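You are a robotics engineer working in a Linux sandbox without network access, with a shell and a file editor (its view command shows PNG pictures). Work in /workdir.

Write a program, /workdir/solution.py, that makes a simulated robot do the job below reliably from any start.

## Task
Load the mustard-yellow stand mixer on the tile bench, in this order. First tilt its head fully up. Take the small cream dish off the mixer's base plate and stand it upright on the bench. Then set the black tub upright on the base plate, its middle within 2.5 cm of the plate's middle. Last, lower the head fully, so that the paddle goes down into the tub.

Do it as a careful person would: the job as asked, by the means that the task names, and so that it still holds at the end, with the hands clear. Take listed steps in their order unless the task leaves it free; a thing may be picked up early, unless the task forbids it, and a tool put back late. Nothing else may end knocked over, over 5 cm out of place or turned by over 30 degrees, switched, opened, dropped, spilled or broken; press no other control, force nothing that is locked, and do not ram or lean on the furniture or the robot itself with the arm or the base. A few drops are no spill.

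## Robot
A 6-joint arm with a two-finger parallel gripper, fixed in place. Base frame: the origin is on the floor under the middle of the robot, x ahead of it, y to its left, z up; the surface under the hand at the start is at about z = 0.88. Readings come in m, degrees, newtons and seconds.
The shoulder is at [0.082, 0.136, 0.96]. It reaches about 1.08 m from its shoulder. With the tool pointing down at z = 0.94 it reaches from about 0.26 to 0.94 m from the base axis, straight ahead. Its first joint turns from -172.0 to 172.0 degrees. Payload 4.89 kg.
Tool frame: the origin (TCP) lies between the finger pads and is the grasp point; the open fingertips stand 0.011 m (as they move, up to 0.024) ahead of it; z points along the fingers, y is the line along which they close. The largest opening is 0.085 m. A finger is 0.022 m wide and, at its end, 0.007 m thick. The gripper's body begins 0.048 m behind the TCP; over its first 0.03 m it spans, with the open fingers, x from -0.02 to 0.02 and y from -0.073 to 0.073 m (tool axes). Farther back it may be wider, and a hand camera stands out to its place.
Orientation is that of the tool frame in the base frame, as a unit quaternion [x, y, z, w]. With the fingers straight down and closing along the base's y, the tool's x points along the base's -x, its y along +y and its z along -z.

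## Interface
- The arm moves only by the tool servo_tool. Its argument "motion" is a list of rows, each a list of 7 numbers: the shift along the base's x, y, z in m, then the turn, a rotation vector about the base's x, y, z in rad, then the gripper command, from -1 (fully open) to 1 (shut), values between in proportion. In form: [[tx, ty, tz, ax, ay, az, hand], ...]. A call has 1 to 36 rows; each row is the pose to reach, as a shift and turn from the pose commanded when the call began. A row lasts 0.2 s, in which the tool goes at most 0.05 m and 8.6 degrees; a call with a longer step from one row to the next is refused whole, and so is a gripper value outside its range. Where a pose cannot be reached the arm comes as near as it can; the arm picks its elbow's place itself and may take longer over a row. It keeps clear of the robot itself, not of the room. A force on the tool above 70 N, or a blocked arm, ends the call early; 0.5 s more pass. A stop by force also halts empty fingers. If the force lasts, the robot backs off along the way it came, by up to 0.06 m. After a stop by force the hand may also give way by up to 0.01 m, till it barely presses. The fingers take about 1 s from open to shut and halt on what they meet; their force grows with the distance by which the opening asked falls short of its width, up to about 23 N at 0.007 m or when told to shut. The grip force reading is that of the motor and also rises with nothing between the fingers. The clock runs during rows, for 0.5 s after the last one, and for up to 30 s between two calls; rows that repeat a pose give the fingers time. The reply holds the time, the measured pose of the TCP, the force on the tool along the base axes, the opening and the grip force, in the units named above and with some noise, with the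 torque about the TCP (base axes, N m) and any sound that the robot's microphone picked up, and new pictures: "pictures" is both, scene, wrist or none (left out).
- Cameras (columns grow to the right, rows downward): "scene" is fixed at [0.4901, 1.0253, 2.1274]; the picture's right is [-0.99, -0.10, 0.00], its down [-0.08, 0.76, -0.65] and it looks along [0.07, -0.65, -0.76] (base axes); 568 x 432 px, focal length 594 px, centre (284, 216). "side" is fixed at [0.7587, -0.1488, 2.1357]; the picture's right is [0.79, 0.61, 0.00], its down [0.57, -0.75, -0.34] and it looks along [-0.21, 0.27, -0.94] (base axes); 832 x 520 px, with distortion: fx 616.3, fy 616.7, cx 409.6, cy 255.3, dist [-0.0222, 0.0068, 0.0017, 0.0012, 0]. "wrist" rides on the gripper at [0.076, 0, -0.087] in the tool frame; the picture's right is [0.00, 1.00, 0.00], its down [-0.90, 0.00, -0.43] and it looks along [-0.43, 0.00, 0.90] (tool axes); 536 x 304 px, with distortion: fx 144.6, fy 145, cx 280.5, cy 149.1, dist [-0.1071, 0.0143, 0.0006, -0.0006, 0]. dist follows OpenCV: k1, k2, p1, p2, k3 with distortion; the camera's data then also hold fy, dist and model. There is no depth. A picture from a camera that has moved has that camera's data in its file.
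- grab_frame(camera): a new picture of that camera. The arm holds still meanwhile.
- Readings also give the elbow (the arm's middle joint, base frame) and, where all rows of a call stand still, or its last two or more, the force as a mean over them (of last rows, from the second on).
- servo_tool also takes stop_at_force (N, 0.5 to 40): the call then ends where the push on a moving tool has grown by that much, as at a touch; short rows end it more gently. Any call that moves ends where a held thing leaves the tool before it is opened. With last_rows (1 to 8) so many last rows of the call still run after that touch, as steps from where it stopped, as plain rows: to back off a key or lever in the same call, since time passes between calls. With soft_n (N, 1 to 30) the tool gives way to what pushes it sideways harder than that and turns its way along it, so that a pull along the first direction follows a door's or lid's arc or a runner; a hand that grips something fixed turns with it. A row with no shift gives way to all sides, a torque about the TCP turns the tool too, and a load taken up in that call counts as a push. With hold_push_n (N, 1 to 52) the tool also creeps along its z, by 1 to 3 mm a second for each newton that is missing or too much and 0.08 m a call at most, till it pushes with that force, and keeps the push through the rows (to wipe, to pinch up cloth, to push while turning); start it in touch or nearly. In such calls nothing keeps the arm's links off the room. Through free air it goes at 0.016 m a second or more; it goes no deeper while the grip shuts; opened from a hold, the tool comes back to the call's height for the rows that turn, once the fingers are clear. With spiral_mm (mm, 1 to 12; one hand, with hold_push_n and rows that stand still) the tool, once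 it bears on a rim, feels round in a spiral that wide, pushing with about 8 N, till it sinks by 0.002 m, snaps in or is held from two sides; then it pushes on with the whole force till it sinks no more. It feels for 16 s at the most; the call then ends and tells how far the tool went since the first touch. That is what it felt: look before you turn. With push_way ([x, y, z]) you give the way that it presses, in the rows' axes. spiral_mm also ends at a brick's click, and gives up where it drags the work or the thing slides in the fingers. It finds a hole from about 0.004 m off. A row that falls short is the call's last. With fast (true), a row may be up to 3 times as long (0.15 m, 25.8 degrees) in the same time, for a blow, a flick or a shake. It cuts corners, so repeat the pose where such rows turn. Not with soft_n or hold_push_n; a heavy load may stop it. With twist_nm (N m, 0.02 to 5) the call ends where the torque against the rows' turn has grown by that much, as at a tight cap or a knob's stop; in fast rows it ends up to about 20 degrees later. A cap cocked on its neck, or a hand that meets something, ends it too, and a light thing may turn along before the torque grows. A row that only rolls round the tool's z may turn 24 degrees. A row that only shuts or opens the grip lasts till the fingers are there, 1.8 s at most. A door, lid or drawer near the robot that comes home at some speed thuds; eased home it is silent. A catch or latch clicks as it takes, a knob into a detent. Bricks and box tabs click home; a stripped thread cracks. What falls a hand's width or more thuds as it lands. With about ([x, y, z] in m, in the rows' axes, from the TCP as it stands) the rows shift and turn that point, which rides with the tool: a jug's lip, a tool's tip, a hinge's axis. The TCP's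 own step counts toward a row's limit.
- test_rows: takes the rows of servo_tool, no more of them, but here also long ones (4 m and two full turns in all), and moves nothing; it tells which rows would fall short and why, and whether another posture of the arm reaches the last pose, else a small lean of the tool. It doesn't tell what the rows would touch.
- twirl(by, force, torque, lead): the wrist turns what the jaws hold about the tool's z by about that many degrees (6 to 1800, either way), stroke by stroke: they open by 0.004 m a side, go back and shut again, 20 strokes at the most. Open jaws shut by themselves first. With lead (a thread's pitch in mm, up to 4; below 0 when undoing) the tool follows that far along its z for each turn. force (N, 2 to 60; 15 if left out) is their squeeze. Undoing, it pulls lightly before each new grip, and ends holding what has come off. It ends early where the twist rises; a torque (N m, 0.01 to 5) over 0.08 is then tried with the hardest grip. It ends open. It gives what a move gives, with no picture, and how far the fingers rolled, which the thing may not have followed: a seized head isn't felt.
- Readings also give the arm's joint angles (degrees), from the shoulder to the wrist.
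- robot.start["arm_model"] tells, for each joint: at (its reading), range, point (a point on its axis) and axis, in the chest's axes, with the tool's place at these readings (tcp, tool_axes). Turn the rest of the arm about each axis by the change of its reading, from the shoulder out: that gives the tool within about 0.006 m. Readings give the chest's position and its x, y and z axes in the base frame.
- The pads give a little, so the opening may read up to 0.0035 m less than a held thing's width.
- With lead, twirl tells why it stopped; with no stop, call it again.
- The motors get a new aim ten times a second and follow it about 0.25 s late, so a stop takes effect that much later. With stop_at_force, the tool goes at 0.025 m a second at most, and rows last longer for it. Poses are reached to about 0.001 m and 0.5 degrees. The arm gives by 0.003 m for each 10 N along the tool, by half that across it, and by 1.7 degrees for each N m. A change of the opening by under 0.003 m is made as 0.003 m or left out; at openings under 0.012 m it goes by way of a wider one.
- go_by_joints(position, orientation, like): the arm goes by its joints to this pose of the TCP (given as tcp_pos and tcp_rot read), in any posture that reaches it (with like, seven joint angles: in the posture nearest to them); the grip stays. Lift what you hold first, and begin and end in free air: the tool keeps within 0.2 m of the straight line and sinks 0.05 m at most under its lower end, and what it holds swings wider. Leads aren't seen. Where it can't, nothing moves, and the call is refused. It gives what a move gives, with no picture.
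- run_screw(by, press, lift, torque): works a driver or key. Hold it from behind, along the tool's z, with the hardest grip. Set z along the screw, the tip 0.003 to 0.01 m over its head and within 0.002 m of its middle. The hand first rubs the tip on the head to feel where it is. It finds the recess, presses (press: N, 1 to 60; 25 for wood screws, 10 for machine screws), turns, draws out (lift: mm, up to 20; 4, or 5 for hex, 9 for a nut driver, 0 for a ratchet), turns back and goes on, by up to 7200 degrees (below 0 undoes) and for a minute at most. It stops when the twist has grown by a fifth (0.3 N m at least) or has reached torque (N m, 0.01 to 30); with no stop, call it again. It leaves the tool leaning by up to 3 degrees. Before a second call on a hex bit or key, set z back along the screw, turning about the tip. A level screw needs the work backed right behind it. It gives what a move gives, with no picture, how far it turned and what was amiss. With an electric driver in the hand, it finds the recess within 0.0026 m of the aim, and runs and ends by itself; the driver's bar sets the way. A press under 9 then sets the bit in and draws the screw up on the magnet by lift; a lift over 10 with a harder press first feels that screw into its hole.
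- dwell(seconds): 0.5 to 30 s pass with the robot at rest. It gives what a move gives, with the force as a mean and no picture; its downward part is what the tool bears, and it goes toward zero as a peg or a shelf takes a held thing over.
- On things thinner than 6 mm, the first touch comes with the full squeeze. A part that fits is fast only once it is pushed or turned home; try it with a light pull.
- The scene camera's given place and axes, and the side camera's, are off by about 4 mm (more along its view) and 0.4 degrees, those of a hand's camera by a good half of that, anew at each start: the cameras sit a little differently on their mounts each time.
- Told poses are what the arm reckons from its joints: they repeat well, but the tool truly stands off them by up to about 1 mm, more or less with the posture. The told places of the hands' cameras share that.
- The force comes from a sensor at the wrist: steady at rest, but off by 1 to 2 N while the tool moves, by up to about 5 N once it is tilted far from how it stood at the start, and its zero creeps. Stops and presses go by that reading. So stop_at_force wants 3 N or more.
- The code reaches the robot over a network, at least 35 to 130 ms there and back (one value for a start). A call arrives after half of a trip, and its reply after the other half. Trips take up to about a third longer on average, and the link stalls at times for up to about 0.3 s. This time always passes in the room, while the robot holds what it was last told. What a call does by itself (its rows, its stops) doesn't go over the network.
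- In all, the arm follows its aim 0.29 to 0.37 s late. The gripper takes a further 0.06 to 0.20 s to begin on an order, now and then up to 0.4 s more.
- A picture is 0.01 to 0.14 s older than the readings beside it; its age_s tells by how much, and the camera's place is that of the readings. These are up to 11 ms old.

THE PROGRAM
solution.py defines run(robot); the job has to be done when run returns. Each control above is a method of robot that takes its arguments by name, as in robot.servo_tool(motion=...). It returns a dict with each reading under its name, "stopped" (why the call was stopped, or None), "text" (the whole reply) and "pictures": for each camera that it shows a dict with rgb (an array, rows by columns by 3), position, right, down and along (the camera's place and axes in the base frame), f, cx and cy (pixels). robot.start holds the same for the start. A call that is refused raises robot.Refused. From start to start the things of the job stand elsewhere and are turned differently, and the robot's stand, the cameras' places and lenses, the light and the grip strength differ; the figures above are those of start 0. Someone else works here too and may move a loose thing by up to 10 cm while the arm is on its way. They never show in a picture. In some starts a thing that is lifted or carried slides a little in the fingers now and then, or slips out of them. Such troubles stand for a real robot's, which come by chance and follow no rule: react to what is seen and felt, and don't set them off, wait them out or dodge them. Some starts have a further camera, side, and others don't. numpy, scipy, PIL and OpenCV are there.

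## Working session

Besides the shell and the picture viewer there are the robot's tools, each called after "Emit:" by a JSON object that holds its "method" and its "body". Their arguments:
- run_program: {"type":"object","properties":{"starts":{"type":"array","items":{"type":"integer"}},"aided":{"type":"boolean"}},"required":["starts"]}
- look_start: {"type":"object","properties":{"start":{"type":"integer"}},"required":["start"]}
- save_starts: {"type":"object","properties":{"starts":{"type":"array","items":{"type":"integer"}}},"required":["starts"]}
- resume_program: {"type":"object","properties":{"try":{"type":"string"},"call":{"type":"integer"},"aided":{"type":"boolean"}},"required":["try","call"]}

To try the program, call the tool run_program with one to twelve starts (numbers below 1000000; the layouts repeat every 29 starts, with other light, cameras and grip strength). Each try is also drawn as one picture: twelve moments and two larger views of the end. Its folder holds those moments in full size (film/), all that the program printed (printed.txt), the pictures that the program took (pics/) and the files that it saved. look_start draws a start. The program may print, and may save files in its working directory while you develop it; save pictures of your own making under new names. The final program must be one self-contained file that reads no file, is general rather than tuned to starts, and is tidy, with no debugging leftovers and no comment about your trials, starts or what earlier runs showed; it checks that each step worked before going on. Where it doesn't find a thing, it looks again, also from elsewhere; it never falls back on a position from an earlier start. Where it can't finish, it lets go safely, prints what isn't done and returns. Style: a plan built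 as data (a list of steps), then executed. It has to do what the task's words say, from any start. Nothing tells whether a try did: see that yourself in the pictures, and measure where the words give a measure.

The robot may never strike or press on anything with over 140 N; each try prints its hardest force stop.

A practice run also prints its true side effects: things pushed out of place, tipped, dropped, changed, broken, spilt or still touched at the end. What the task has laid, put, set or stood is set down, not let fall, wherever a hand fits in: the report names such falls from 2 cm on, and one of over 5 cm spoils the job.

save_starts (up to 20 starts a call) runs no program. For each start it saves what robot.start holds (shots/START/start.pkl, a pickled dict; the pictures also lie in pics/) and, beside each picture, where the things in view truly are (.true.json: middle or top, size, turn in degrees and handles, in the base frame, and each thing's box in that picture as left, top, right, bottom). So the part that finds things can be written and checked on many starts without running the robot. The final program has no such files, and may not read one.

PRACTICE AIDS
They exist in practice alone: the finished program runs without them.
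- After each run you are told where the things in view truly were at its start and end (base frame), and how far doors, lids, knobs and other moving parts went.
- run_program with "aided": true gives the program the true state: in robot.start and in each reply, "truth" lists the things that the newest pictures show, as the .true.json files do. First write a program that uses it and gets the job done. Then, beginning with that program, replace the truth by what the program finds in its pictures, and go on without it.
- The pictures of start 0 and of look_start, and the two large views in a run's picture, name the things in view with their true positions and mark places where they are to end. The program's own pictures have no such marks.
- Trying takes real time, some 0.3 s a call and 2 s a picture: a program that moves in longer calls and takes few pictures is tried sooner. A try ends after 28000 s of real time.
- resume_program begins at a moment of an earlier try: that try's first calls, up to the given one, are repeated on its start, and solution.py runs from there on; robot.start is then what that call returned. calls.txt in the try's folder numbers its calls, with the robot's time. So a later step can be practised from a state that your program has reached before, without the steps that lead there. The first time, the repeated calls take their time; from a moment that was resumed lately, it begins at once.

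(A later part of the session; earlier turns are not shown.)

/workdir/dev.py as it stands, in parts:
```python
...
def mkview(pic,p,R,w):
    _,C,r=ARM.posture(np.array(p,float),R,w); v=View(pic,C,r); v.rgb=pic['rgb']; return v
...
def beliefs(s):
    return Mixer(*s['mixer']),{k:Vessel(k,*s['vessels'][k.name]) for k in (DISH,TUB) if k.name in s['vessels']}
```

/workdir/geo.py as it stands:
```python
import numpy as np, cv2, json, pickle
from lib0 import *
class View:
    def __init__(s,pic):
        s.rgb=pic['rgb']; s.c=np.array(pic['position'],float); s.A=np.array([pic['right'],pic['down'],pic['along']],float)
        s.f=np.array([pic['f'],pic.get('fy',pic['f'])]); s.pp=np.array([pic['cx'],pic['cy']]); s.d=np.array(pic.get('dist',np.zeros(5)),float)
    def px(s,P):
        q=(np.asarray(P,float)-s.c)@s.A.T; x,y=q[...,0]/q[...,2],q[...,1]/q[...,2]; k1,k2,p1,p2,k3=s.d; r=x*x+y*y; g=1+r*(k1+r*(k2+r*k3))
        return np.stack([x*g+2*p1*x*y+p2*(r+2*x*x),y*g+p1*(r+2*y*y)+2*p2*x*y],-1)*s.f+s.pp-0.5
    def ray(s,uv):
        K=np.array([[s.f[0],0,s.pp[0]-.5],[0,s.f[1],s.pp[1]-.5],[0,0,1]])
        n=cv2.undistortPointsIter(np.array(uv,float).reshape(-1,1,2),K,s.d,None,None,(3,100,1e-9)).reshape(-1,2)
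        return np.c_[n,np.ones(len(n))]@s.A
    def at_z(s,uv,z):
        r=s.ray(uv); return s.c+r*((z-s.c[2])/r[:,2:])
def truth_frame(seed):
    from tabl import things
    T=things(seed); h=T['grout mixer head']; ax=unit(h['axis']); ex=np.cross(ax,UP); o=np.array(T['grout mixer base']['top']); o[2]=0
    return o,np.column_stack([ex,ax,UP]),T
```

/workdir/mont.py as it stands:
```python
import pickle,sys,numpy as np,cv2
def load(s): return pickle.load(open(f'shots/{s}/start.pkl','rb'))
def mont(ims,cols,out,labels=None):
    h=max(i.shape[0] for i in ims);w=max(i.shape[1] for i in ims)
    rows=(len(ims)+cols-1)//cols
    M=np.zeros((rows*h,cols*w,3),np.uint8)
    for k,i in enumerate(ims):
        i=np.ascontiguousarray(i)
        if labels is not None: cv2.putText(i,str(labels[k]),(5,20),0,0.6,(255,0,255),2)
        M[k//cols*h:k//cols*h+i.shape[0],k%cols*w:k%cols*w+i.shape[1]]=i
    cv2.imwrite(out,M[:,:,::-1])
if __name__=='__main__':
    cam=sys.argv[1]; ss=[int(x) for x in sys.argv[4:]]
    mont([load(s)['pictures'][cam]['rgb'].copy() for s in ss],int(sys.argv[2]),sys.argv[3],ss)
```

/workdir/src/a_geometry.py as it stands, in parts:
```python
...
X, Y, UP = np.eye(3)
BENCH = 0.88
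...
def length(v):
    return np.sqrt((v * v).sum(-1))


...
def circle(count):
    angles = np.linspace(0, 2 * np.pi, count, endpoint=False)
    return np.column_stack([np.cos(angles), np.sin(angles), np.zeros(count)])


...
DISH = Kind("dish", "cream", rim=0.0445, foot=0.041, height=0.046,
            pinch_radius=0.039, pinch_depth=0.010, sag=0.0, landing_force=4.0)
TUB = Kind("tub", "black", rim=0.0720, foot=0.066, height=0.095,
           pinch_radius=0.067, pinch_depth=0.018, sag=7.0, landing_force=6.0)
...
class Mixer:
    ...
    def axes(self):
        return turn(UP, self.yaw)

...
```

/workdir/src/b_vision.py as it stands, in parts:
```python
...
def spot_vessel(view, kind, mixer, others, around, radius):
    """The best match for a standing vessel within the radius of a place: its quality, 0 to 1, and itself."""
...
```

```bash
cd /workdir && cat src/d_job.py; cat src/z_dev.py
```

```text
# ---------------------------------------------------------------- moving

class Hand:
    """The robot's controls, in terms of poses."""

    def __init__(self, robot):
        self.robot, self.arm, self.reading = robot, Arm(robot.start), robot.start
        self.aim, self.opening = self.pose, OPENING
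        self.fixed_cameras = [name for name in robot.start["pictures"] if name != "wrist"]

    @property
    def pose(self):
        return Pose(np.array(self.reading["tcp_pos"]), Rotation.from_quat(self.reading["tcp_rot"]).as_matrix())

    @property
    def force(self):
        return np.array(self.reading["contact_force"])

    def holds(self, thinnest, thickest):
        return self.opening == 0 and thinnest < self.reading["width"] < thickest

    def view(self, picture):
        _, balls, radii = self.arm.posture(self.pose.place, self.pose.axes, self.reading["width"])
        return View(picture, balls, radii)

    def look(self, camera="wrist"):
        return self.view(self.robot.grab_frame(camera=camera)["pictures"][camera])

    def follow(self, poses, **options):
        """Go through the poses. Returns why the robot stopped early, or None."""
        for first in range(0, len(poses), 22):
            batch = poses[first:first + 22]
            rows = [[*(pose.place - self.aim.place), *self.aim.turn_to(pose), 1 - self.opening / 0.0425] for pose in batch]
            try:
                self.reading = self.robot.servo_tool(motion=np.array(rows).tolist(), **options)
            except self.robot.Refused as refusal:
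                raise Trouble(f"the robot refused a move: {refusal}") from refusal
            if self.reading["stopped"] or self.pose.effort_to(batch[-1]) > 0.025:
                self.aim = self.pose
                return self.reading["stopped"] or "the arm fell short"
            self.aim = batch[-1]
        return None

    def move(self, *corners):
        """Go by straight lines through free air."""
        legs = zip((self.aim, *corners), corners)
        stopped = self.follow([pose for a, b in legs for pose in a.line_to(b, 0.04, eased=True)])
        if stopped:
            raise Trouble(f"the arm did not get there: {stopped}")

    def feel_to(self, pose, force, step=0.004):
        """Go slowly toward the pose. Returns whether something stopped the hand."""
        return bool(self.follow(self.aim.line_to(pose, step, 2.0), stop_at_force=force))

    def grip(self, opening):
        self.opening = opening
        self.follow([self.aim])


# ---------------------------------------------------------------- the job

STAND_OFF = 0.10
# The paddle swings in over the front of the tub's rim, so the tub goes a little ahead of the plate's middle.
TUB_SPOT = np.array([-0.008, 0.0, PLATE_TOP])
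TUB_TOLERANCE, TASK_TOLERANCE = 0.009, 0.025
# Where the hand looks at the bench from, in mixer axes: place, heading, lean.
LOOKOUTS = [((-0.24, 0.00, 1.17), 90, 25), ((-0.15, -0.42, 1.14), 90, 35), ((-0.20, -0.20, 1.16), 90, 25),
            ((-0.22, -0.20, 1.12), 40, 45), ((-0.22, 0.06, 1.12), 70, 20), ((-0.10, -0.18, 1.08), 90, 35)]


class Job:
    """What is known about the bench, and the actions that change it."""

    def __init__(self, robot):
        self.hand = Hand(robot)
        self.mixer, self.clutter, self.vessels, self.head_at = None, None, {}, None

    def others(self, kind=None):
        return [vessel for vessel in self.vessels.values() if vessel.kind is not kind]

    def planner(self, but=None):
        """Until the bench has been surveyed, a layer as high as the things on it is kept clear."""
        unseen = Block(self.mixer.origin, self.mixer.axes, (-0.40, -1.0, 0.0), (0.5, 1.0, BENCH + 0.13))
        return Planner(self.hand.arm, self.mixer, [self.clutter or unseen] + self.others(but))

    def travel(self, goal):
        self.hand.move(*self.planner().route(self.hand.aim, goal))

    # -- finding things

    def find_mixer(self):
        """From the first pictures, else with the hand drawn in and turned to one side after another."""
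        hand = self.hand
        views = [hand.view(picture) for picture in hand.robot.start["pictures"].values()]
        for bearing in (0, 45, -45, None):
            self.mixer = spot_mixer(views, hand.arm.base * (1, 1, 0))
            if self.mixer or bearing is None:
                return
            for angle in (bearing / 2, bearing):
                hand.move(Pose(turn(UP, angle) @ (0.42, 0.10, 1.32), pointing(angle + 90, 0)))
            views = [hand.look(camera) for camera in ["wrist"] + hand.fixed_cameras]

    def refit_mixer(self, views, spans=NARROW, **leeway):
        mixer, share, matched = fit(self.mixer, views, leeway, spans, self.others())
        if share > 0.4 and matched > 0.25:
            self.mixer = mixer
        return self.mixer is mixer

    def sight(self, kind, views, around, radius):
        """Look for the vessel near a place, and note where it is if it is seen."""
        matches = [spot_vessel(view, kind, self.mixer, self.others(kind), around, radius) for view in views]
        quality, vessel = max(matches, key=lambda match: match[0])
        if quality > 0.4:
            self.vessels[kind] = vessel
        return quality > 0.4

    def survey(self):
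        """Find the dish, the tub and everything else on the bench, from as many lookouts as it takes."""
        last_seen, self.vessels, self.clutter = self.vessels, {}, self.clutter
        near, far = [], []
        for place, heading, lean in LOOKOUTS:
            try:
                self.travel(Pose(self.mixer.to_base(place), self.mixer.axes @ pointing(heading, lean)))
            except Trouble:
                continue
            near.append(self.hand.look())
            far += [self.hand.look(camera) for camera in self.hand.fixed_cameras]
            if len(near) < 3:
                continue
            self.refit_mixer(near, x=0.006, y=0.006, yaw=1.0)
            for kind, views, radius in product((TUB, DISH), (near, far), (0.16, 0.45)):
                around = last_seen[kind].origin if kind in last_seen else self.mixer.origin
                if kind not in self.vessels:
                    self.sight(kind, views, around, radius)
            if len(self.vessels) == 2:
                break
        self.clutter = Clutter(self.mixer, near + far, self.mixer.solids() + self.others())

    # -- the head

    def face_handle(self, grip):
        """Stand off in front of the handle and measure the mixer from there."""
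        for _ in range(3):
            self.travel(grip.pose(self.mixer, self.mixer.tilt).backed(STAND_OFF))
            before, view = self.mixer, self.hand.look()
            guesses = [replace(before, tilt=tilt) for tilt in (before.tilt, *np.linspace(HEAD_DOWN, HEAD_UP, 4))]
            leeway = dict(x=0.02, y=0.02, yaw=3.0, tilt=8.0)
            self.mixer = max((fit(guess, [view], leeway, WIDE, self.others()) for guess in guesses), key=lambda f: f[2])[0]
            if not self.refit_mixer([view], **leeway):
                self.mixer = before
                raise Trouble("the mixer is not seen from in front of its handle")
            if grip.pose(self.mixer, self.mixer.tilt).backed(STAND_OFF).effort_to(self.hand.aim) < 0.012:
                break
        return view

    def pull_handle(self, grip, goal, rest_force):
        """Follow the handle's arc, yielding across it, until the head is felt to meet its stop."""
        hand, mixer, tilt = self.hand, self.mixer, self.mixer.tilt
        way, give = np.sign(goal - (HEAD_UP + HEAD_DOWN) / 2), np.zeros(3)
        drag, limit = None, 40.0
        while way * (goal - tilt) > -4.0:
            left = way * (goal - tilt) - 2.5
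            stride = min(left, 4.0 if drag is None else 8.0) if left > 0.1 else 0.6
            tilts = np.linspace(tilt, tilt + way * stride, int(stride / 0.9) + 2)[1:]
            stopped = hand.follow([grip.pose(mixer, t).shifted(give) for t in tilts], stop_at_force=limit)
            tilt = tilts[-1]
            self.mixer = replace(mixer, tilt=mixer.tilt_at(hand.pose.place))
            if not hand.holds(0.010, 0.022):
                raise Trouble("the handle slipped out of the fingers")
            if stopped:
                raise Trouble(f"the head was held up: {stopped}")
            force = hand.force - rest_force
            along = way * unit(np.cross(mixer.axes[:, 1], hand.pose.place - mixer.to_base(HINGE)))
            push = -force @ along
            if left > 0.1:
                drag, limit = push, 20.0
                give = np.clip(give + 0.00015 * (force + push * along), -0.008, 0.008)
            elif push > (15.0 if drag is None else drag) + 8.0:
                return
        raise Trouble("the head's stop was not felt")

    def swing_head(self, goal, ready=lambda view: None):
        hand, self.head_at = self.hand, None
        grip = self.planner().handle_grip(STAND_OFF)
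        ready(self.face_handle(grip))
        hand.move(grip.pose(self.mixer, self.mixer.tilt).backed(0.04))
        rest_force = hand.force
        try:
            if hand.feel_to(grip.pose(self.mixer, self.mixer.tilt), 6.0):
                raise Trouble("the fingers met something on the way to the handle")
            hand.grip(0)
            if not hand.holds(0.010, 0.022):
                raise Trouble("the fingers missed the handle")
            self.pull_handle(grip, goal, rest_force)
        finally:
            hand.grip(OPENING)
            hand.move(hand.pose.backed(STAND_OFF))
        view = hand.look()
        if not self.refit_mixer([view], x=0.004, y=0.004, yaw=1.0, tilt=5.0) or abs(self.mixer.tilt - goal) > 2.5:
            raise Trouble("the head is not seen at its stop")
        self.mixer, self.head_at = replace(self.mixer, tilt=goal), goal
        return view

    def raise_head(self):
        self.swing_head(HEAD_UP)

    def lower_head(self):
        def ready(view):
            self.sight(TUB, [view], self.vessels[TUB].origin, 0.15)
            if self.tub_miss(TUB_SPOT) > TUB_TOLERANCE + 0.004:
                raise Trouble("the tub is no longer under the paddle")

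        view = self.swing_head(HEAD_DOWN, ready)
        self.sight(TUB, [view], self.vessels[TUB].origin, 0.15)

    # -- the dish and the tub

    def lose(self, kind):
        """Give up on the old survey, so that the next try begins with a new one."""
        self.stale = True
        raise Trouble(f"the {kind.name} is not where it was")

    def has_moved(self, kind):
        """Look at the vessel again; how far it is from where it was last seen."""
        before = self.vessels[kind]
        if not self.sight(kind, [self.hand.look()], before.origin, 0.13):
            self.lose(kind)
        return length(self.vessels[kind].origin - before.origin)

    def hover_over(self, kind, spots):
        """Bring the fingers over the rim, following the vessel until two looks agree on where it is."""
        carry, drift = None, np.inf
        for _ in range(8):
            if drift > 0.012:
                carry, drift = self.planner(kind).carry(self.hand.aim, self.vessels[kind], spots()), 0.0
            self.travel(carry.pinch.pose(self.vessels[kind]).shifted(HOVER * UP))
            moved = self.has_moved(kind)
            if moved < 0.004:
                return carry
            drift += moved
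        raise Trouble(f"the {kind.name} does not stand still")

    def move_vessel(self, kind, spots):
        hand = self.hand
        if self.stale or len(self.vessels) < 2:
            self.stale = False
            self.survey()
        if kind not in self.vessels:
            raise Trouble(f"the {kind.name} is nowhere to be seen")
        carry = self.hover_over(kind, spots)
        try:
            if hand.feel_to(carry.pinch.pose(self.vessels[kind]), 5.0) or self.has_moved(kind) > 0.007:
                raise Trouble(f"the fingers are not astride the {kind.name}'s rim")
            hand.grip(0)
            self.bring(kind, carry)
        finally:
            hand.grip(OPENING)
            hand.move(hand.pose.shifted(HOVER * UP))
        view = hand.look()
        if kind is TUB:
            self.refit_mixer([view], x=0.003, y=0.003, yaw=0.5)
        if not self.sight(kind, [view], self.vessels[kind].origin, 0.13):
            self.lose(kind)

    def bring(self, kind, carry):
        """Lift the pinched vessel, take it along and land it; where it is held up, land it there."""
        hand = self.hand
        if not hand.holds(0.002, 0.022):
            raise Trouble(f"the fingers missed the {kind.name}")
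        poses = carry.poses(self.mixer, self.vessels[kind])
        stopped = hand.follow(hand.aim.line_to(poses[0], 0.008, 2.5, eased=True))
        stopped = stopped or hand.follow(poses[1:], stop_at_force=7.0)
        foot = hand.pose.place + hand.pose.axes[:, 1] * (1, 1, 0) * carry.pinch.side * kind.pinch_radius
        foot, axes = self.mixer.resting(kind, foot)
        self.vessels[kind] = Vessel(kind, foot, axes)
        if hand.holds(0.002, 0.022):
            lowest = foot[2] + kind.height - kind.pinch_depth - 0.012
            hand.feel_to(hand.aim.shifted((lowest - hand.aim.place[2]) * UP), kind.landing_force, 0.0025)
        if stopped:
            raise Trouble(f"the {kind.name} did not get there: {stopped}")

    def dish_spots(self):
        """Bare places on the bench near the plate, out of the tub's way, with their costs."""
        places, bare = self.clutter.cells[..., 0, :], self.clutter.bare_round
        x, y, _ = np.moveaxis(self.mixer.to_local(places), -1, 0)
        room = np.minimum(bare, self.mixer.off_plate(places))
        if TUB in self.vessels:
            way = chain(self.vessels[TUB].origin, self.mixer.to_base(TUB_SPOT), 12)
            room = np.minimum(room, length((places[..., None, :] - way)[..., :2]).min(-1) - TUB.rim - 0.015)
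        costs = length(places - self.vessels[DISH].origin) + crowding(room - DISH.rim - 0.005)
        costs[(x < -0.30) | (x > 0.09) | (y > 0.18)] = np.inf
        spots = []
        while len(spots) < 4 and np.isfinite(costs.min()):
            best = np.unravel_index(costs.argmin(), costs.shape)
            spots.append((costs[best], places[best]))
            costs[length(places - places[best]) < 0.06] = np.inf
        return spots

    def clear_dish(self):
        self.move_vessel(DISH, self.dish_spots)

    def load_tub(self):
        self.move_vessel(TUB, lambda: [(0.0, self.mixer.to_base(TUB_SPOT))])

    # -- what has to hold

    def tub_miss(self, spot):
        return length(self.mixer.to_local(self.vessels[TUB].origin) - spot) if TUB in self.vessels else np.inf

    def mixer_is_found(self):
        return self.mixer is not None

    def head_is_up(self):
        return self.head_at == HEAD_UP

    def dish_is_on_bench(self):
        return DISH in self.vessels and not self.stale and self.mixer.off_plate(self.vessels[DISH].origin) > DISH.rim

    def tub_is_on_plate(self):
        return not self.stale and self.tub_miss(TUB_SPOT) < TUB_TOLERANCE

    def mixer_is_loaded(self):
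        return self.head_at == HEAD_DOWN and self.tub_miss(PLATE_TOP * UP) < TASK_TOLERANCE

    stale = True


# ---------------------------------------------------------------- the plan

@dataclass(frozen=True)
class Step:
    words: str
    act: callable
    is_done: callable
    tries: int


PLAN = [
    Step("find the mixer", Job.find_mixer, Job.mixer_is_found, tries=1),
    Step("tilt the head fully up", Job.raise_head, Job.head_is_up, tries=4),
    Step("stand the dish on the bench", Job.clear_dish, Job.dish_is_on_bench, tries=8),
    Step("set the tub on the plate", Job.load_tub, Job.tub_is_on_plate, tries=8),
    Step("lower the head into the tub", Job.lower_head, Job.mixer_is_loaded, tries=4),
]


def run(robot):
    """Work at the first step that does not hold until the last one does."""
    job, tries_left = Job(robot), {step: step.tries for step in PLAN}
    while not PLAN[-1].is_done(job):
        step = next(step for step in PLAN if not step.is_done(job))
        if not tries_left[step]:
            print("Not done:", "; ".join(later.words for later in PLAN[PLAN.index(step):]))
            return
        tries_left[step] -= 1
        try:
            step.act(job)
        except Trouble as trouble:
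            print(f"Trying to {step.words}: {trouble}")
    print("The mixer is loaded.")


# ======== development shim (not in the final program)
import pickle as _pk, time as _tm
_SHOTS = []; _J = []
def _f(v, k=1000): return np.round(np.asarray(v, float) * k, 1).tolist()
def _truth(reply):
    return {t['name']: t for t in reply.get('truth') or []}
_T = {}
def _note(reply):
    for n, t in _truth(reply).items(): _T[n] = t
def _tframe():
    h = _T.get('grout mixer head')
    if not h: return None
    ax = unit(np.array(h['axis'], float)); ex = np.cross(ax, UP); o = np.array(h['pivot']) - 0.19 * ex; o[2] = 0
    return Mixer(o, float(np.degrees(np.arctan2(ex[1], ex[0]))), h['now'])
_look0 = Hand.look
def _look(self, camera="wrist"):
    r = self.robot.grab_frame(camera=camera); pic = r["pictures"][camera]; _note(r)
    j = _J[0]
    _SHOTS.append(dict(cam=camera, pic=pic, p=self.pose.place, R=self.pose.axes, w=self.reading['width'], truth=r.get('truth'), t=self.reading['time_s'],
        mixer=j.mixer and (j.mixer.origin, j.mixer.yaw, j.mixer.tilt), vessels={k.name: (v.origin, v.axes) for k, v in j.vessels.items()}))
    print(f'   look #{len(_SHOTS)-1} {camera}')
    return self.view(pic)
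Hand.look = _look
_follow0 = Hand.follow
def _follow(self, poses, **o):
    r = _follow0(self, poses, **o); L = self.reading; m = _J[0].mixer
    print(f"   t{L['time_s']:.1f} n{len(poses)} {o.get('stop_at_force','')} p", _f(m.to_local(self.pose.place) if m else self.pose.place), 'err', _f(length(self.pose.place - poses[-1].place)), 'F', L['contact_force'], 'w', L['width'], L['finger_force'], 'q', [round(x) for x in L['joint angles']], (r or '')[:70])
    extra = [l for l in L['text'].split('\n') if 'sound' in l or 'heard' in l]
    if extra: print('      ', extra)
    return r
Hand.follow = _follow
def _wrap(cls, name, after):
    f = getattr(cls, name)
    def g(self, *a, **k):
        t0 = _tm.process_time(); r = f(self, *a, **k); after(self, r, _tm.process_time() - t0, *a); return r
    setattr(cls, name, g)
def _mix(self, r, dt, *a):
    t = _tframe(); m = self.mixer
    print('  mixer', r, _f(m.origin[:2]), round(m.yaw, 2), round(m.tilt, 2), ('ERR', _f(t.to_local(m.origin)[:2]), round(m.yaw - t.yaw, 2), round(m.tilt - t.tilt, 2)) if t else '')
_wrap(Job, 'refit_mixer', _mix)
_spot0 = spot_vessel
def spot_vessel(view, kind, mixer, others, around, radius):
    q, v = _spot0(view, kind, mixer, others, around, radius)
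    t = _T.get({'dish': 'ramekin', 'tub': 'grout tub'}[kind.name])
    print('  spot', kind.name, radius, round(q, 2), v and (_f(mixer.to_local(v.origin)), round(v.tilt)), ('ERR', _f((v.origin + v.axes[:, 2] * kind.height / 2 - t['centre']) @ mixer.axes), t['tilt']) if t and v else '')
    return q, v
_wrap(Planner, 'carry', lambda s, c, dt, *a: print('  carry', round(c.pinch.heading - s.mixer.yaw), c.pinch.lean, c.pinch.side, '->', round(c.last_heading - s.mixer.yaw), _f(s.mixer.to_local(c.spot)), c.lift, c.bend, f'{dt:.1f}s'))
_wrap(Planner, 'handle_grip', lambda s, g, dt, *a: print('  grip', g, f'{dt:.1f}s'))
_wrap(Planner, 'route', lambda s, r, dt, *a: print('  route', [_f(s.mixer.to_local(p.place)) for p in r], f'{dt:.1f}s'))
_init0 = Job.__init__
def _init(self, robot):
    _init0(self, robot); _J[:] = [self]; _note(robot.start)
Job.__init__ = _init
_run0 = run
def run(robot):
    import io, contextlib, sys
    class Tee(io.StringIO):
        pass
    buf = Tee()
    try:
        with contextlib.redirect_stdout(buf): _run0(robot)
    finally:
        open('log.txt', 'w').write(buf.getvalue()); _pk.dump(_SHOTS, open('shots.pkl', 'wb'))
        _pk.dump({k: v for k, v in robot.start.items()}, open('start.pkl', 'wb'))
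        print('\n'.join(l for l in buf.getvalue().split('\n') if l and not l.startswith(' ')))
```

```bash
cd /workdir && cat summ.py dev.py t4.py; ls runs; cat runs/008_*16*/log.txt | tail -90 | cut -c1-200
```

```text
import sys,re,glob,os
for d in sorted(glob.glob('runs/'+sys.argv[1]+'*'),key=lambda d:int(d.split('start')[-1])):
    L=open(d+'/log.txt').read().split('\n')
    print(d[5:],'|',' / '.join(l.strip()[6:-5] for l in L if l.startswith('  carry')))
    print('    mix',[re.sub(r"np.float64|[()']",'',l.split('ERR')[1])[2:] for l in L if l.startswith('  mixer') and 'ERR' in l])
    print('    q',' '.join(l.split()[1][0]+l.split()[3] for l in L if l.startswith('  spot') and l.split()[2] in('0.13','0.15')))
    for l in L:
        if l and not l.startswith(' ') and 'is loaded' not in l or 'left the tool' in l or 'sound' in l or 'heard' in l: print('    !',l[:170])
import pickle,glob,time,json,os
for f in sorted(glob.glob('/workdir/src/[a-y]_*.py')): exec(compile(open(f).read(),f,'exec'))
from mont import load,mont
from geo import truth_frame
ARM=Arm(load(0))
def mkview(pic,p,R,w):
    _,C,r=ARM.posture(np.array(p,float),R,w); v=View(pic,C,r); v.rgb=pic['rgb']; return v
def startviews(s):
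    d=load(s); R=Rotation.from_quat(d['tcp_rot']).as_matrix()
    return {k:mkview(p,d['tcp_pos'],R,d['width']) for k,p in d['pictures'].items()}
def true_mixer(s):
    o,A,T=truth_frame(s); return Mixer(o,float(np.degrees(np.arctan2(A[1,0],A[0,0])))),T
def draw(v,things,k=2,others=(),span=0.004):
    im=cv2.resize(v.rgb,None,fx=k,fy=k,interpolation=cv2.INTER_CUBIC)
    for t in things:
        S=t.solids()
        for i,s in enumerate(S):
            if s.colour is None: continue
            P,N,off,st,reach=edge_offsets(v,s,[*S[:i],*S[i+1:],*others],span)
            for u,o_,w,r in zip(v.pixels(P),off,st,reach):
                cv2.circle(im,tuple(((u+.5)*k).astype(int).tolist()),1,(0,255,0) if w>.5 and abs(o_)<max(1.3,.5*r) else (255,0,0),-1)
    return im
def runviews(run):
    S=pickle.load(open(f'runs/{run}/shots.pkl','rb'))
    return S,[mkview(s['pic'],s['p'],s['R'],s['w']) for s in S]
def beliefs(s):
    return Mixer(*s['mixer']),{k:Vessel(k,*s['vessels'][k.name]) for k in (DISH,TUB) if k.name in s['vessels']}
from dev import *
import sys
S,V=runviews(sys.argv[1]); ids=[int(x) for x in sys.argv[2:]]
ims=[]
for i in ids:
    v=V[i]; k=536/v.rgb.shape[1]
    ims.append(cv2.resize(v.rgb,None,fx=k,fy=k)); ims.append(cv2.resize(np.dstack([v.maps['wood'],v.maps['cream'],v.maps['mustard']])*255,None,fx=k,fy=k).astype(np.uint8))
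mont(ims,4,'v/a.png',[i for i in ids for _ in (0,1)])
003_start0
004_start0
005_start0
006_start0
007_start12
007_start16
007_start18
007_start20
007_start4
007_start8
008_start16
008_start18
008_start26
008_start43
008_start5
008_start60
  route [[-200.0, -130.0, 1080.0], [-135.9, 169.9, 1022.0]] 0.1s
   t104.0 n16  p [-136.1, 170.5, 1022.4] err 0.8 F [-0.3, -0.8, -0.1] w 0.0405 0.1 q [71, 29, 0, 83, 136, 65, 136] 
   look #14 wrist
  spot tub 0.13 0.59 ([-201.3, 181.0, 880.0], 0) ('ERR', [0.9, 2.2, -0.5], 0)
  route [[-136.5, 163.6, 1022.0]] 0.0s
   t105.2 n1  p [-136.3, 163.9, 1022.3] err 0.5 F [-0.5, -0.5, 0.7] w 0.0405 0.0 q [70, 29, 0, 84, 136, 64, 136] 
   look #15 wrist
  spot tub 0.13 0.55 ([-201.3, 180.6, 880.0], 0) ('ERR', [0.9, 1.7, -0.5], 0)
   t109.6 n17 5.0 p [-136.7, 163.2, 957.4] err 0.4 F [-1.3, -0.6, 0.1] w 0.0405 0.1 q [70, 33, 0, 88, 144, 64, 136] 
   look #16 wrist
  spot tub 0.13 0.53 ([-207.6, 181.7, 880.0], 0) ('ERR', [-5.4, 2.8, -0.5], 0)
   t111.8 n1  p [-137.2, 163.1, 957.5] err 0.9 F [-1.7, -1.1, 0.8] w 0.0079 36.2 q [70, 33, 0, 88, 143, 64, 136] 
   t113.5 n5  p [-142.9, 164.4, 976.9] err 0.1 F [-0.4, -0.2, -5.3] w 0.0064 38.1 q [70, 32, 0, 85, 136, 60, 137] 
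   t128.1 n47 7.0 p [39.3, -47.4, 996.9] err 0.1 F [-0.7, -0.5, -4.4] w 0.0064 37.8 q [52, 34, 0, 79, 138, 65, 149] 
   t130.9 n13 6.0 p [39.7, -47.7, 978.3] err 13.3 F [-0.4, -2.5, -1.7] w 0.0064 37.8 q [52, 35, 0, 80, 139, 64, 149] stopped in row 11: the force on the tool changed by as much as was ask
   t132.5 n1  p [39.6, -47.7, 978.3] err 0.1 F [-0.9, -0.9, 0.0] w 0.04 0.1 q [52, 35, 0, 80, 140, 65, 149] 
   t133.9 n3  p [39.0, -47.5, 1043.5] err 0.6 F [-0.6, -1.0, 0.6] w 0.04 0.0 q [52, 32, 0, 76, 133, 65, 149] 
   look #17 wrist
  mixer True [296.3, 763.2] 45.04 65.0 ('ERR', [-0.5, -0.1], np.float64(0.04), 0.0)
  spot tub 0.13 0.35 ([-6.7, 3.3, 900.0], 0) ('ERR', [0.1, 3.9, -0.5], 0)
Trying to set the tub on the plate: the tub is not where it was
  route [[-80.0, -130.0, 1080.0], [-240.0, 0.0, 1170.0]] 0.1s
   t138.4 n16  p [-240.2, -0.5, 1170.5] err 0.7 F [0.2, 0.0, -0.1] w 0.04 0.1 q [60, 4, 0, 87, 98, 65, 107] 
   look #18 wrist
   look #19 scene
   look #20 side
  route [[-150.0, -420.0, 1140.0]] 0.0s
   t143.2 n17  p [-150.7, -419.6, 1140.2] err 0.9 F [-0.4, -0.7, -0.2] w 0.04 0.0 q [13, 12, 0, 79, 70, 60, 53] 
   look #21 wrist
   look #22 scene
   look #23 side
  route [[-200.0, -200.0, 1160.0]] 0.0s
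   t146.3 n9  p [-200.3, -199.7, 1159.9] err 0.4 F [0.0, -0.3, 0.4] w 0.04 0.1 q [38, 0, 0, 90, 86, 65, 82] 
   look #24 wrist
   look #25 scene
   look #26 side
  mixer True [297.4, 764.5] 44.98 65.0 ('ERR', [1.2, 0.1], np.float64(-0.02), 0.0)
  spot tub 0.16 0.73 ([-5.0, -1.3, 900.0], 0) ('ERR', [3.5, -0.5, -0.5], 0)
  spot tub 0.16 0.74 ([-5.7, 4.6, 900.0], 0) ('ERR', [2.8, 5.3, -0.5], 0)
  spot tub 0.16 0.7 ([-5.4, 1.8, 900.0], 0) ('ERR', [3.1, 2.6, -0.5], 0)
  spot dish 0.16 0 None 
  spot dish 0.16 0.63 ([-192.5, -123.2, 880.0], 0) ('ERR', [-2.4, 4.2, 0.0], 0)
  spot dish 0.16 0.66 ([-192.1, -126.1, 880.0], 0) ('ERR', [-1.9, 1.3, 0.0], 0)
  carry 105 34 1 -> 105 [-200.0, -260.0, 880.0] 0.02 0 0.4s
  route [[-229.7, -136.2, 981.0]] 0.0s
   t153.1 n8  p [-230.3, -136.2, 981.5] err 0.8 F [0.4, 0.3, 0.6] w 0.04 0.1 q [42, 8, 0, 109, 105, 57, 68] 
   look #27 wrist
  spot dish 0.13 0.6 ([-191.7, -126.1, 880.0], 0) ('ERR', [-1.5, 1.3, 0.0], 0)
   t157.5 n17 5.0 p [-230.2, -136.1, 916.5] err 1.0 F [0.2, 0.4, 0.1] w 0.04 0.0 q [42, 13, 0, 114, 115, 58, 68] 
   look #28 wrist
  spot dish 0.13 0.63 ([-191.1, -125.6, 880.0], 0) ('ERR', [-1.0, 1.9, 0.0], 0)
   t159.7 n1  p [-229.4, -136.6, 917.4] err 1.4 F [0.8, 0.2, 2.8] w 0.0099 38.1 q [42, 13, 0, 114, 116, 57, 68] 
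   t161.3 n4  p [-229.1, -135.0, 936.0] err 0.7 F [0.1, 0.4, -2.4] w 0.0099 37.5 q [42, 12, 0, 112, 112, 58, 68] 
   t167.5 n17 7.0 p [-238.2, -269.7, 936.1] err 0.6 F [-0.1, -0.5, -2.6] w 0.0099 37.9 q [26, 9, 0, 114, 101, 62, 51] 
   t170.1 n13 4.0 p [-238.2, -269.9, 918.7] err 14.7 F [0.1, -0.1, -1.8] w 0.0099 38.1 q [26, 10, 0, 115, 104, 62, 51] stopped in row 10: the force on the tool changed by as much as was ask
   t171.7 n1  p [-238.2, -269.9, 918.8] err 0.1 F [0.0, -0.5, -0.1] w 0.0405 0.1 q [26, 10, 0, 115, 104, 62, 51] 
   t173.2 n3  p [-238.4, -270.1, 983.6] err 0.3 F [-0.1, -0.1, 0.0] w 0.0405 0.1 q [26, 5, 0, 110, 94, 62, 51] 
   look #29 wrist
  spot dish 0.13 0.59 ([-202.9, -256.8, 880.0], 0) ('ERR', [-1.5, 0.8, 0.0], 0)
  grip HandleGrip(low_pitch=10, high_pitch=20, yaw=0) 0.1s
  route [[11.7, -0.0, 1458.3]] 0.0s
   t179.8 n23  p [12.3, 0.6, 1457.8] err 1.0 F [-3.3, -2.7, -1.7] w 0.0405 0.1 q [70, 26, 0, 47, 142, 113, 99] 
   look #30 wrist
  mixer True [295.8, 769.0] 43.82 64.06 ('ERR', [3.2, 4.4], np.float64(-1.18), np.float64(-0.94))
  spot tub 0.15 0.68 ([-10.4, -0.4, 900.0], 0) ('ERR', [-0.0, 5.0, -0.5], 0)
   t181.9 n3  p [63.2, -0.2, 1436.1] err 0.2 F [-3.2, -2.9, -1.3] w 0.0405 0.0 q [68, 34, 0, 38, 141, 113, 99] 
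   t184.9 n11 6.0 p [100.8, -0.1, 1422.6] err 0.1 F [-3.3, -2.8, -1.1] w 0.0405 0.0 q [67, 41, 0, 30, 139, 112, 98] 
   t186.5 n1  p [100.9, -0.3, 1424.0] err 1.4 F [-1.8, -2.1, 1.3] w 0.0156 37.9 q [67, 41, 0, 30, 139, 112, 98] 
   t188.3 n5 40.0 p [82.4, -0.7, 1418.3] err 3.0 F [0.1, 2.8, 5.9] w 0.0156 37.8 q [68, 36, 0, 39, 145, 112, 98] 
   t190.9 n9 20.0 p [43.4, -1.6, 1402.0] err 3.9 F [1.7, -0.3, 5.6] w 0.0156 37.8 q [69, 30, 0, 53, 154, 114, 98] 
   t193.5 n9 20.0 p [5.9, -2.3, 1380.3] err 4.4 F [0.7, -2.3, 6.3] w 0.0156 37.9 q [70, 25, 0, 64, 161, 116, 98] 
   t196.1 n9 20.0 p [-27.4, -2.9, 1353.9] err 5.2 F [0.2, -5.5, 7.1] w 0.0156 37.7 q [72, 21, 0, 74, 169, 117, 98] 
   t198.7 n9 20.0 p [-56.9, -3.6, 1322.5] err 5.2 F [-1.0, -7.2, 7.1] w 0.0156 37.9 q [74, 19, 0, 83, 176, 119, 98] 
   t201.3 n9 20.0 p [-81.0, -4.0, 1287.3] err 4.8 F [-1.8, -6.9, 6.4] w 0.0156 37.4 q [75, 18, 0, 90, 184, 121, 98] 
   t203.9 n9 20.0 p [-99.9, -4.2, 1248.4] err 3.8 F [-1.8, -6.8, 4.1] w 0.0156 38.4 q [76, 19, 0, 96, 192, 122, 97] 
   t206.5 n9 20.0 p [-113.1, -4.4, 1207.7] err 3.3 F [-2.4, -6.8, 3.4] w 0.0156 37.5 q [77, 21, 0, 101, 199, 122, 96] 
   t207.7 n2 20.0 p [-115.0, -4.6, 1199.0] err 2.4 F [-4.6, -5.0, 3.7] w 0.0156 37.7 q [77, 21, 0, 102, 201, 123, 96] 
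   t208.8 n1 20.0 p [-115.6, -4.4, 1195.5] err 1.8 F [-3.1, -3.6, 2.4] w 0.0156 38.0 q [77, 22, 0, 102, 201, 123, 96] 
   t209.8 n1 20.0 p [-116.3, -4.4, 1192.5] err 1.9 F [-2.6, -3.5, 2.6] w 0.0156 38.0 q [77, 22, 0, 102, 202, 123, 96] 
   t210.8 n1 20.0 p [-117.0, -4.4, 1189.5] err 2.0 F [-3.3, -3.5, 2.6] w 0.0156 37.9 q [77, 22, 0, 102, 202, 123, 96] 
   t211.8 n1 20.0 p [-117.7, -4.5, 1186.1] err 1.9 F [-2.8, -3.6, 2.9] w 0.0156 37.8 q [77, 22, 0, 103, 203, 123, 96] 
   t212.8 n1 20.0 p [-118.1, -4.5, 1183.4] err 2.2 F [-4.0, -4.2, 2.8] w 0.0156 38.1 q [77, 22, 0, 103, 204, 123, 96] 
   t213.8 n1 20.0 p [-118.5, -4.5, 1180.8] err 2.7 F [-3.1, -3.3, 3.6] w 0.0156 37.6 q [77, 23, 0, 103, 204, 123, 96] 
   t214.8 n1 20.0 p [-118.5, -4.5, 1180.8] err 5.7 F [-1.9, -0.6, 12.3] w 0.0156 38.0 q [77, 23, 0, 103, 204, 123, 96] 
   t217.0 n1  p [-118.5, -4.6, 1180.8] err 5.7 F [-3.7, -3.0, -1.7] w 0.04 0.0 q [77, 22, 0, 103, 204, 123, 96] 
   t218.6 n4  p [-216.8, -4.4, 1197.7] err 0.3 F [-3.0, -3.1, -1.2] w 0.04 0.1 q [84, 14, 0, 112, 203, 130, 98] 
   look #31 wrist
  mixer True [294.8, 765.7] 44.5 -0.3 ('ERR', [0.2, 2.7], np.float64(-0.5), np.float64(-0.3))
  spot tub 0.15 0.72 ([-5.4, -2.2, 900.0], 0) ('ERR', [2.0, 1.3, -0.5], 0)
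The mixer is loaded.
```

```bash
cd /workdir && python3 t4.py 008_start16 14 15 16 17 && cp v/a.png v/a16.png; grep -n "spot\|look #\|Trying\|carry" runs/008_start18/log.txt | cut -c1-160 | sed -n 20,80p; grep -n "spot\|look #\|Trying\|carry" runs/008_start43/log.txt | cut -c1-160 | sed -n 15,60p
```

```text
53:  spot dish 0.16 0.48 ([-0.7, 2.8, 900.0], 0) ('ERR', [-3.2, 1.7, 0.0], 0)
54:  carry 90 34 1 -> 105 [-170.0, -160.0, 880.0] 0.02 0 0.4s
57:   look #11 wrist
58:  spot dish 0.13 0.65 ([0.6, 1.7, 900.0], 0) ('ERR', [-2.0, 0.6, 0.0], 0)
60:   look #12 wrist
61:  spot dish 0.13 0.85 ([0.8, 1.6, 900.0], 0) ('ERR', [-1.7, 0.5, 0.0], 0)
68:   look #13 wrist
69:  spot dish 0.13 0.92 ([-173.1, -154.5, 880.0], 0) ('ERR', [-2.3, 0.5, 0.0], 0)
70:  carry 60 34 -1 -> 45 [-8.0, 0.0, 900.0] 0.02 -0.05 0.2s
73:   look #14 wrist
74:  spot tub 0.13 0.87 ([-163.5, 161.2, 880.0], 0) ('ERR', [0.8, 0.2, -0.5], 0)
76:   look #15 wrist
77:  spot tub 0.13 0.61 ([-153.5, 151.6, 890.2], 9) ('ERR', [4.9, -5.4, 9.1], 0)
80:Trying to set the tub on the plate: the fingers are not astride the tub's rim
81:  carry 60 34 -1 -> 45 [-8.0, 0.0, 900.0] 0.02 -0.05 0.2s
84:   look #16 wrist
85:  spot tub 0.13 0.72 ([-165.5, 162.3, 880.0], 0) ('ERR', [-1.2, 1.2, -0.5], 0)
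86:  carry 60 34 -1 -> 45 [-8.0, 0.0, 900.0] 0.02 -0.05 0.2s
89:   look #17 wrist
90:  spot tub 0.13 0.86 ([-163.7, 161.3, 880.0], 0) ('ERR', [0.6, 0.2, -0.5], 0)
92:   look #18 wrist
93:  spot tub 0.13 0.51 ([-154.2, 151.0, 890.2], 9) ('ERR', [4.1, -6.0, 9.1], 0)
96:Trying to set the tub on the plate: the fingers are not astride the tub's rim
97:  carry 60 34 -1 -> 45 [-8.0, 0.0, 900.0] 0.02 -0.05 0.2s
100:   look #19 wrist
101:  spot tub 0.13 0.73 ([-165.4, 162.3, 880.0], 0) ('ERR', [-1.0, 1.2, -0.5], 0)
102:  carry 60 34 -1 -> 45 [-8.0, 0.0, 900.0] 0.02 -0.05 0.2s
105:   look #20 wrist
106:  spot tub 0.13 0.74 ([-163.7, 161.2, 880.0], 0) ('ERR', [0.6, 0.2, -0.5], 0)
108:   look #21 wrist
109:  spot tub 0.13 0.55 ([-154.2, 151.2, 890.1], 9) ('ERR', [4.2, -5.8, 9.1], 0)
112:Trying to set the tub on the plate: the fingers are not astride the tub's rim
113:  carry 60 34 -1 -> 45 [-8.0, 0.0, 900.0] 0.02 -0.05 0.2s
116:   look #22 wrist
117:  spot tub 0.13 0.71 ([-165.4, 162.8, 880.0], 0) ('ERR', [-1.1, 1.8, -0.5], 0)
118:  carry 60 34 -1 -> 45 [-8.0, 0.0, 900.0] 0.02 -0.05 0.2s
121:   look #23 wrist
122:  spot tub 0.13 0.77 ([-163.8, 161.5, 880.0], 0) ('ERR', [0.5, 0.5, -0.5], 0)
124:   look #24 wrist
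125:  spot tub 0.13 0.72 ([-165.1, 162.9, 880.0], 0) ('ERR', [-0.8, 1.9, -0.5], 0)
132:   look #25 wrist
134:  spot tub 0.13 0.61 ([-0.7, 9.2, 900.0], 0) ('ERR', [0.3, 0.9, -0.5], 0)
135:  carry 45 34 -1 -> 45 [-8.0, -0.0, 900.0] 0.02 0 0.2s
138:   look #26 wrist
139:  spot tub 0.13 0.59 ([-0.8, 9.8, 900.0], 0) ('ERR', [0.2, 1.4, -0.5], 0)
141:   look #27 wrist
142:  spot tub 0.13 0.71 ([-1.0, 9.8, 900.0], 0) ('ERR', [-0.0, 1.5, -0.5], 0)
149:   look #28 wrist
151:  spot tub 0.13 0.4 ([-6.8, 3.2, 900.0], 0) ('ERR', [0.6, 1.1, -0.5], 0)
155:   look #29 wrist
157:  spot tub 0.15 0.61 ([-13.4, 0.4, 900.0], 0) ('ERR', [-0.6, -1.5, -0.5], 0)
179:   look #30 wrist
181:  spot tub 0.15 0.67 ([-6.9, 0.5, 900.0], 0) ('ERR', [1.8, -0.9, -0.5], 0)
47:  spot tub 0.45 0.81 ([-226.6, 84.2, 880.0], 0) ('ERR', [4.3, 3.1, -0.5], 0)
48:  spot tub 0.45 0.52 ([-225.5, 90.7, 880.0], 0) ('ERR', [5.3, 9.7, -0.5], 0)
49:  spot tub 0.45 0.6 ([-227.3, 86.0, 880.0], 0) ('ERR', [3.6, 4.9, -0.5], 0)
50:  spot dish 0.16 0.72 ([0.9, -0.6, 900.0], 0) ('ERR', [6.3, 1.8, 0.0], 0)
51:  spot dish 0.16 0.68 ([-2.3, 5.3, 900.0], 0) ('ERR', [3.1, 7.6, 0.0], 0)
52:  spot dish 0.16 0.46 ([0.6, 5.5, 900.0], 0) ('ERR', [6.0, 7.9, 0.0], 0)
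53:  carry 90 34 1 -> 90 [-190.0, -120.0, 880.0] 0.02 0 0.4s
56:   look #11 wrist
57:  spot dish 0.13 0.68 ([-1.2, 1.2, 900.0], 0) ('ERR', [4.2, 3.5, 0.0], 0)
59:   look #12 wrist
60:  spot dish 0.13 0.7 ([-0.7, 0.9, 900.0], 0) ('ERR', [4.6, 3.3, 0.0], 0)
67:   look #13 wrist
68:  spot dish 0.13 0.84 ([-186.8, -112.1, 880.0], 0) ('ERR', [4.3, 4.1, 0.0], 0)
69:  carry 75 34 -1 -> 45 [-8.0, 0.0, 900.0] 0.02 0 0.2s
72:   look #14 wrist
73:  spot tub 0.13 0.63 ([-227.0, 83.9, 880.0], 0) ('ERR', [3.8, 2.8, -0.5], 0)
75:   look #15 wrist
76:  spot tub 0.13 0.58 ([-231.3, 84.7, 880.0], 0) ('ERR', [-0.5, 3.7, -0.5], 0)
83:   look #16 wrist
85:  spot tub 0.13 0.54 ([-0.2, 6.6, 900.0], 0) ('ERR', [4.8, -0.2, -0.5], 0)
86:  carry 60 45 -1 -> 60 [-8.0, -0.0, 900.0] 0.02 0 0.2s
89:   look #17 wrist
90:  spot tub 0.13 0.55 ([-2.5, 8.7, 900.0], 0) ('ERR', [2.5, 1.9, -0.5], 0)
92:   look #18 wrist
93:  spot tub 0.13 0.48 ([-7.7, 8.3, 900.0], 0) ('ERR', [-2.7, 1.5, -0.5], 0)
100:   look #19 wrist
102:  spot tub 0.13 0.56 ([-3.4, -0.1, 900.0], 0) ('ERR', [5.6, 1.1, -0.5], 0)
106:   look #20 wrist
108:  spot tub 0.15 0.59 ([-5.4, -1.9, 900.0], 0) ('ERR', [-0.2, 3.0, -0.5], 0)
129:   look #21 wrist
131:  spot tub 0.15 0.74 ([-1.8, -5.2, 900.0], 0) ('ERR', [6.1, 0.2, -0.5], 0)
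```

View /workdir/v/a16.png

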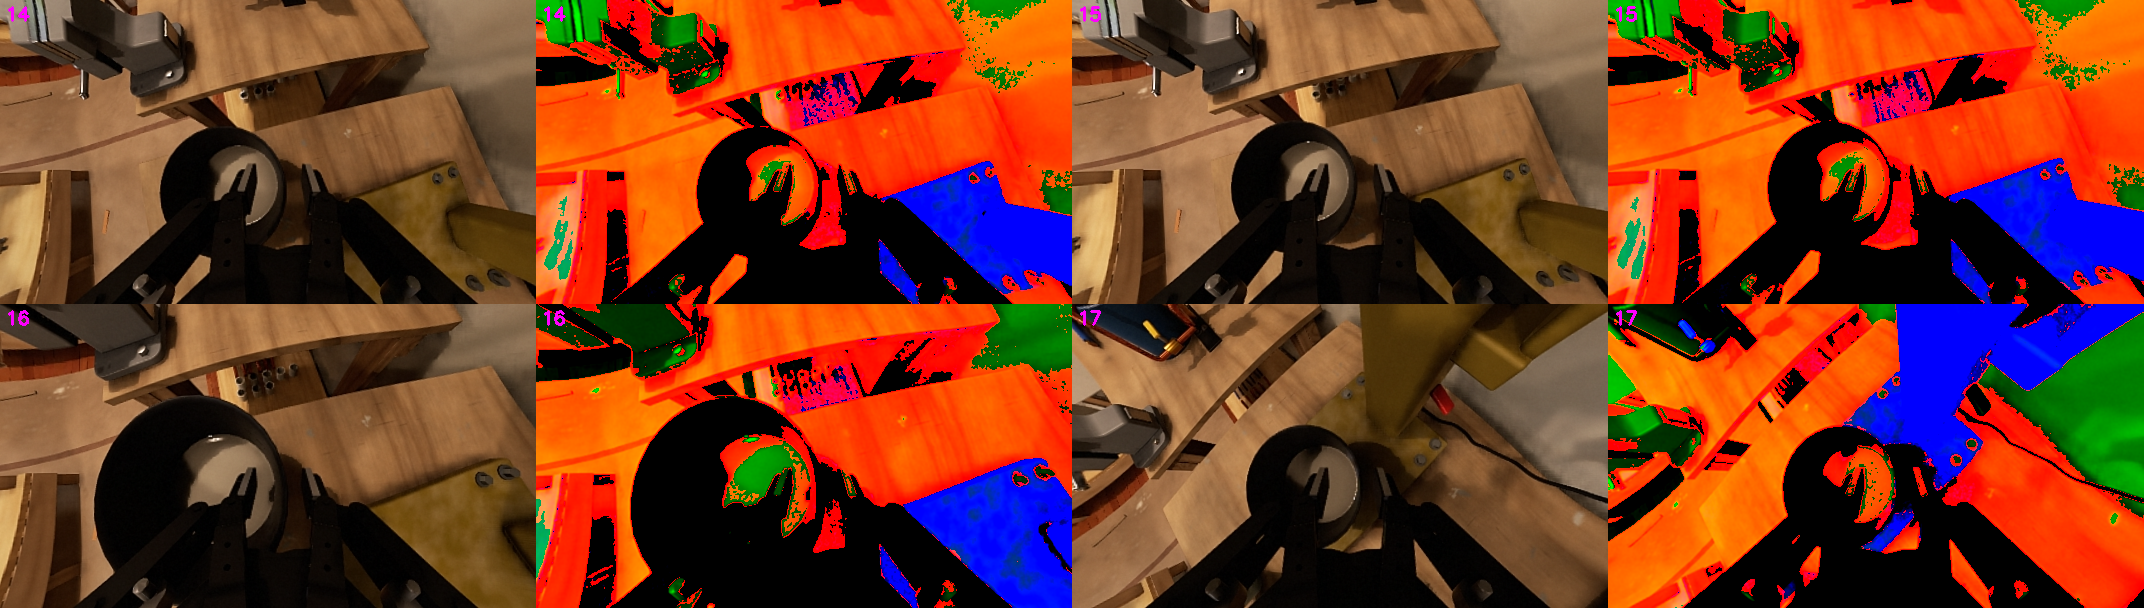

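```bash
cd /workdir && cat > t8.py <<'EOF'
from dev import *
import sys
from multiprocessing import Pool
NAME={'dish':'ramekin','tub':'grout tub'}
def cases(run):
    S=pickle.load(open(f'runs/{run}/shots.pkl','rb')); out=[]
    L=open(f'runs/{run}/log.txt').read().split('\n'); cur=None
    for l in L:
        if l.startswith('   look #'): cur=int(l.split()[1][1:])
        if l.startswith('  spot') and l.split()[2] in('0.13','0.15'): out.append((cur,l.split()[1]))
    res=[]
    for i,kn in out:
        s=S[i]; kind={'dish':DISH,'tub':TUB}[kn]
        T={t['name']:t for t in s['truth'] or []}
        if NAME[kn] not in T: continue
        v=mkview(s['pic'],s['p'],s['R'],s['w']); m,B=beliefs(s)
        if kind not in B: continue
        others=[b for k,b in B.items() if k is not kind]
        q,f=spot_vessel(v,kind,m,others,B[kind].origin,0.13)
        c=np.array(T[NAME[kn]]['centre'])
        e=(f.origin+f.axes[:,2]*kind.height/2-c)@m.axes*1000 if f else np.full(3,np.nan)
        # false positives: search in the neighbourhood away from the truth
        fp=0
        for d in circle(4)*0.13:
            q2,f2=spot_vessel(v,kind,m,others,c*(1,1,0)+BENCH*UP+d,0.08)
            if f2 and length((f2.origin-c)[:2])>0.03: fp=max(fp,q2)
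        res.append((run,i,kn,q,e,fp,f.tilt if f else 0,s['p'][2]))
    return res
if __name__=='__main__':
    runs=[r for r in sorted(os.listdir('runs')) if os.path.exists(f'runs/{r}/shots.pkl') and r>='006' and any(r.startswith(a) for a in sys.argv[1:] or [''])]
    R=sum(Pool(8).map(cases,runs),[])
    for kn in NAME:
        r=[x for x in R if x[2]==kn]; q=np.array([x[3] for x in r]); e=np.array([length(x[4][:2]) for x in r]); fp=np.array([x[5] for x in r])
        print(kn,len(r),'q pct',np.round(np.percentile(q,[0,5,25,50]),2),'err',np.round(np.nanpercentile(e,[50,90,100]),1),'fp',np.round(np.percentile(fp,[50,90,100]),2))
        for x in r:
            if x[3]<0.5 or not length(x[4][:2])<6.5 or x[5]>0.3 or x[6]>1: print('   ',x[0],x[1],round(x[3],2),np.round(x[4],1),'fp',round(x[5],2),'tilt',round(x[6]),'z',round(x[7],3))
EOF
nproc; time OMP_NUM_THREADS=1 python3 t8.py
```

```text
2
dish 49 q pct [0.56 0.6  0.7  0.76] err [1.8 3.7 6. ] fp [0.   0.14 0.23]
tub 79 q pct [0.35 0.49 0.59 0.66] err [2.6 6.3 9.5] fp [0.   0.13 0.21]
    006_start0 15 0.74 [ 8.2 -4.8 -0.5] fp 0.18 tilt 0 z 1.197
    007_start18 36 0.49 [ 4.1 -6.   9.1] fp 0 tilt 9 z 0.956
    007_start4 23 0.62 [ 5.3 -4.5 -0.5] fp 0.18 tilt 0 z 1.197
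    007_start8 14 0.49 [-1.2  3.2 -0.5] fp 0 tilt 0 z 1.441
    008_start16 17 0.35 [ 0.1  3.9 -0.5] fp 0 tilt 0 z 1.044
    008_start18 15 0.61 [ 4.9 -5.4  9.1] fp 0.12 tilt 9 z 0.957
    008_start18 18 0.51 [ 4.1 -6.   9.1] fp 0 tilt 9 z 0.957
    008_start18 21 0.55 [ 4.2 -5.8  9.1] fp 0 tilt 9 z 0.957
    008_start18 28 0.4 [ 0.6  1.1 -0.5] fp 0 tilt 0 z 1.043
    008_start26 19 0.7 [ 7.1 -4.4 -0.5] fp 0.17 tilt 0 z 1.198
    008_start43 18 0.48 [-2.7  1.5 -0.5] fp 0.16 tilt 0 z 0.977
    008_start60 16 0.43 [ 2.4 -1.  -0.5] fp 0 tilt 0 z 1.044
    008_start60 18 0.72 [ 6.8 -2.3 -0.5] fp 0.1 tilt 0 z 1.197
real	0m19.965s
user	0m35.478s
sys	0m2.239s
```

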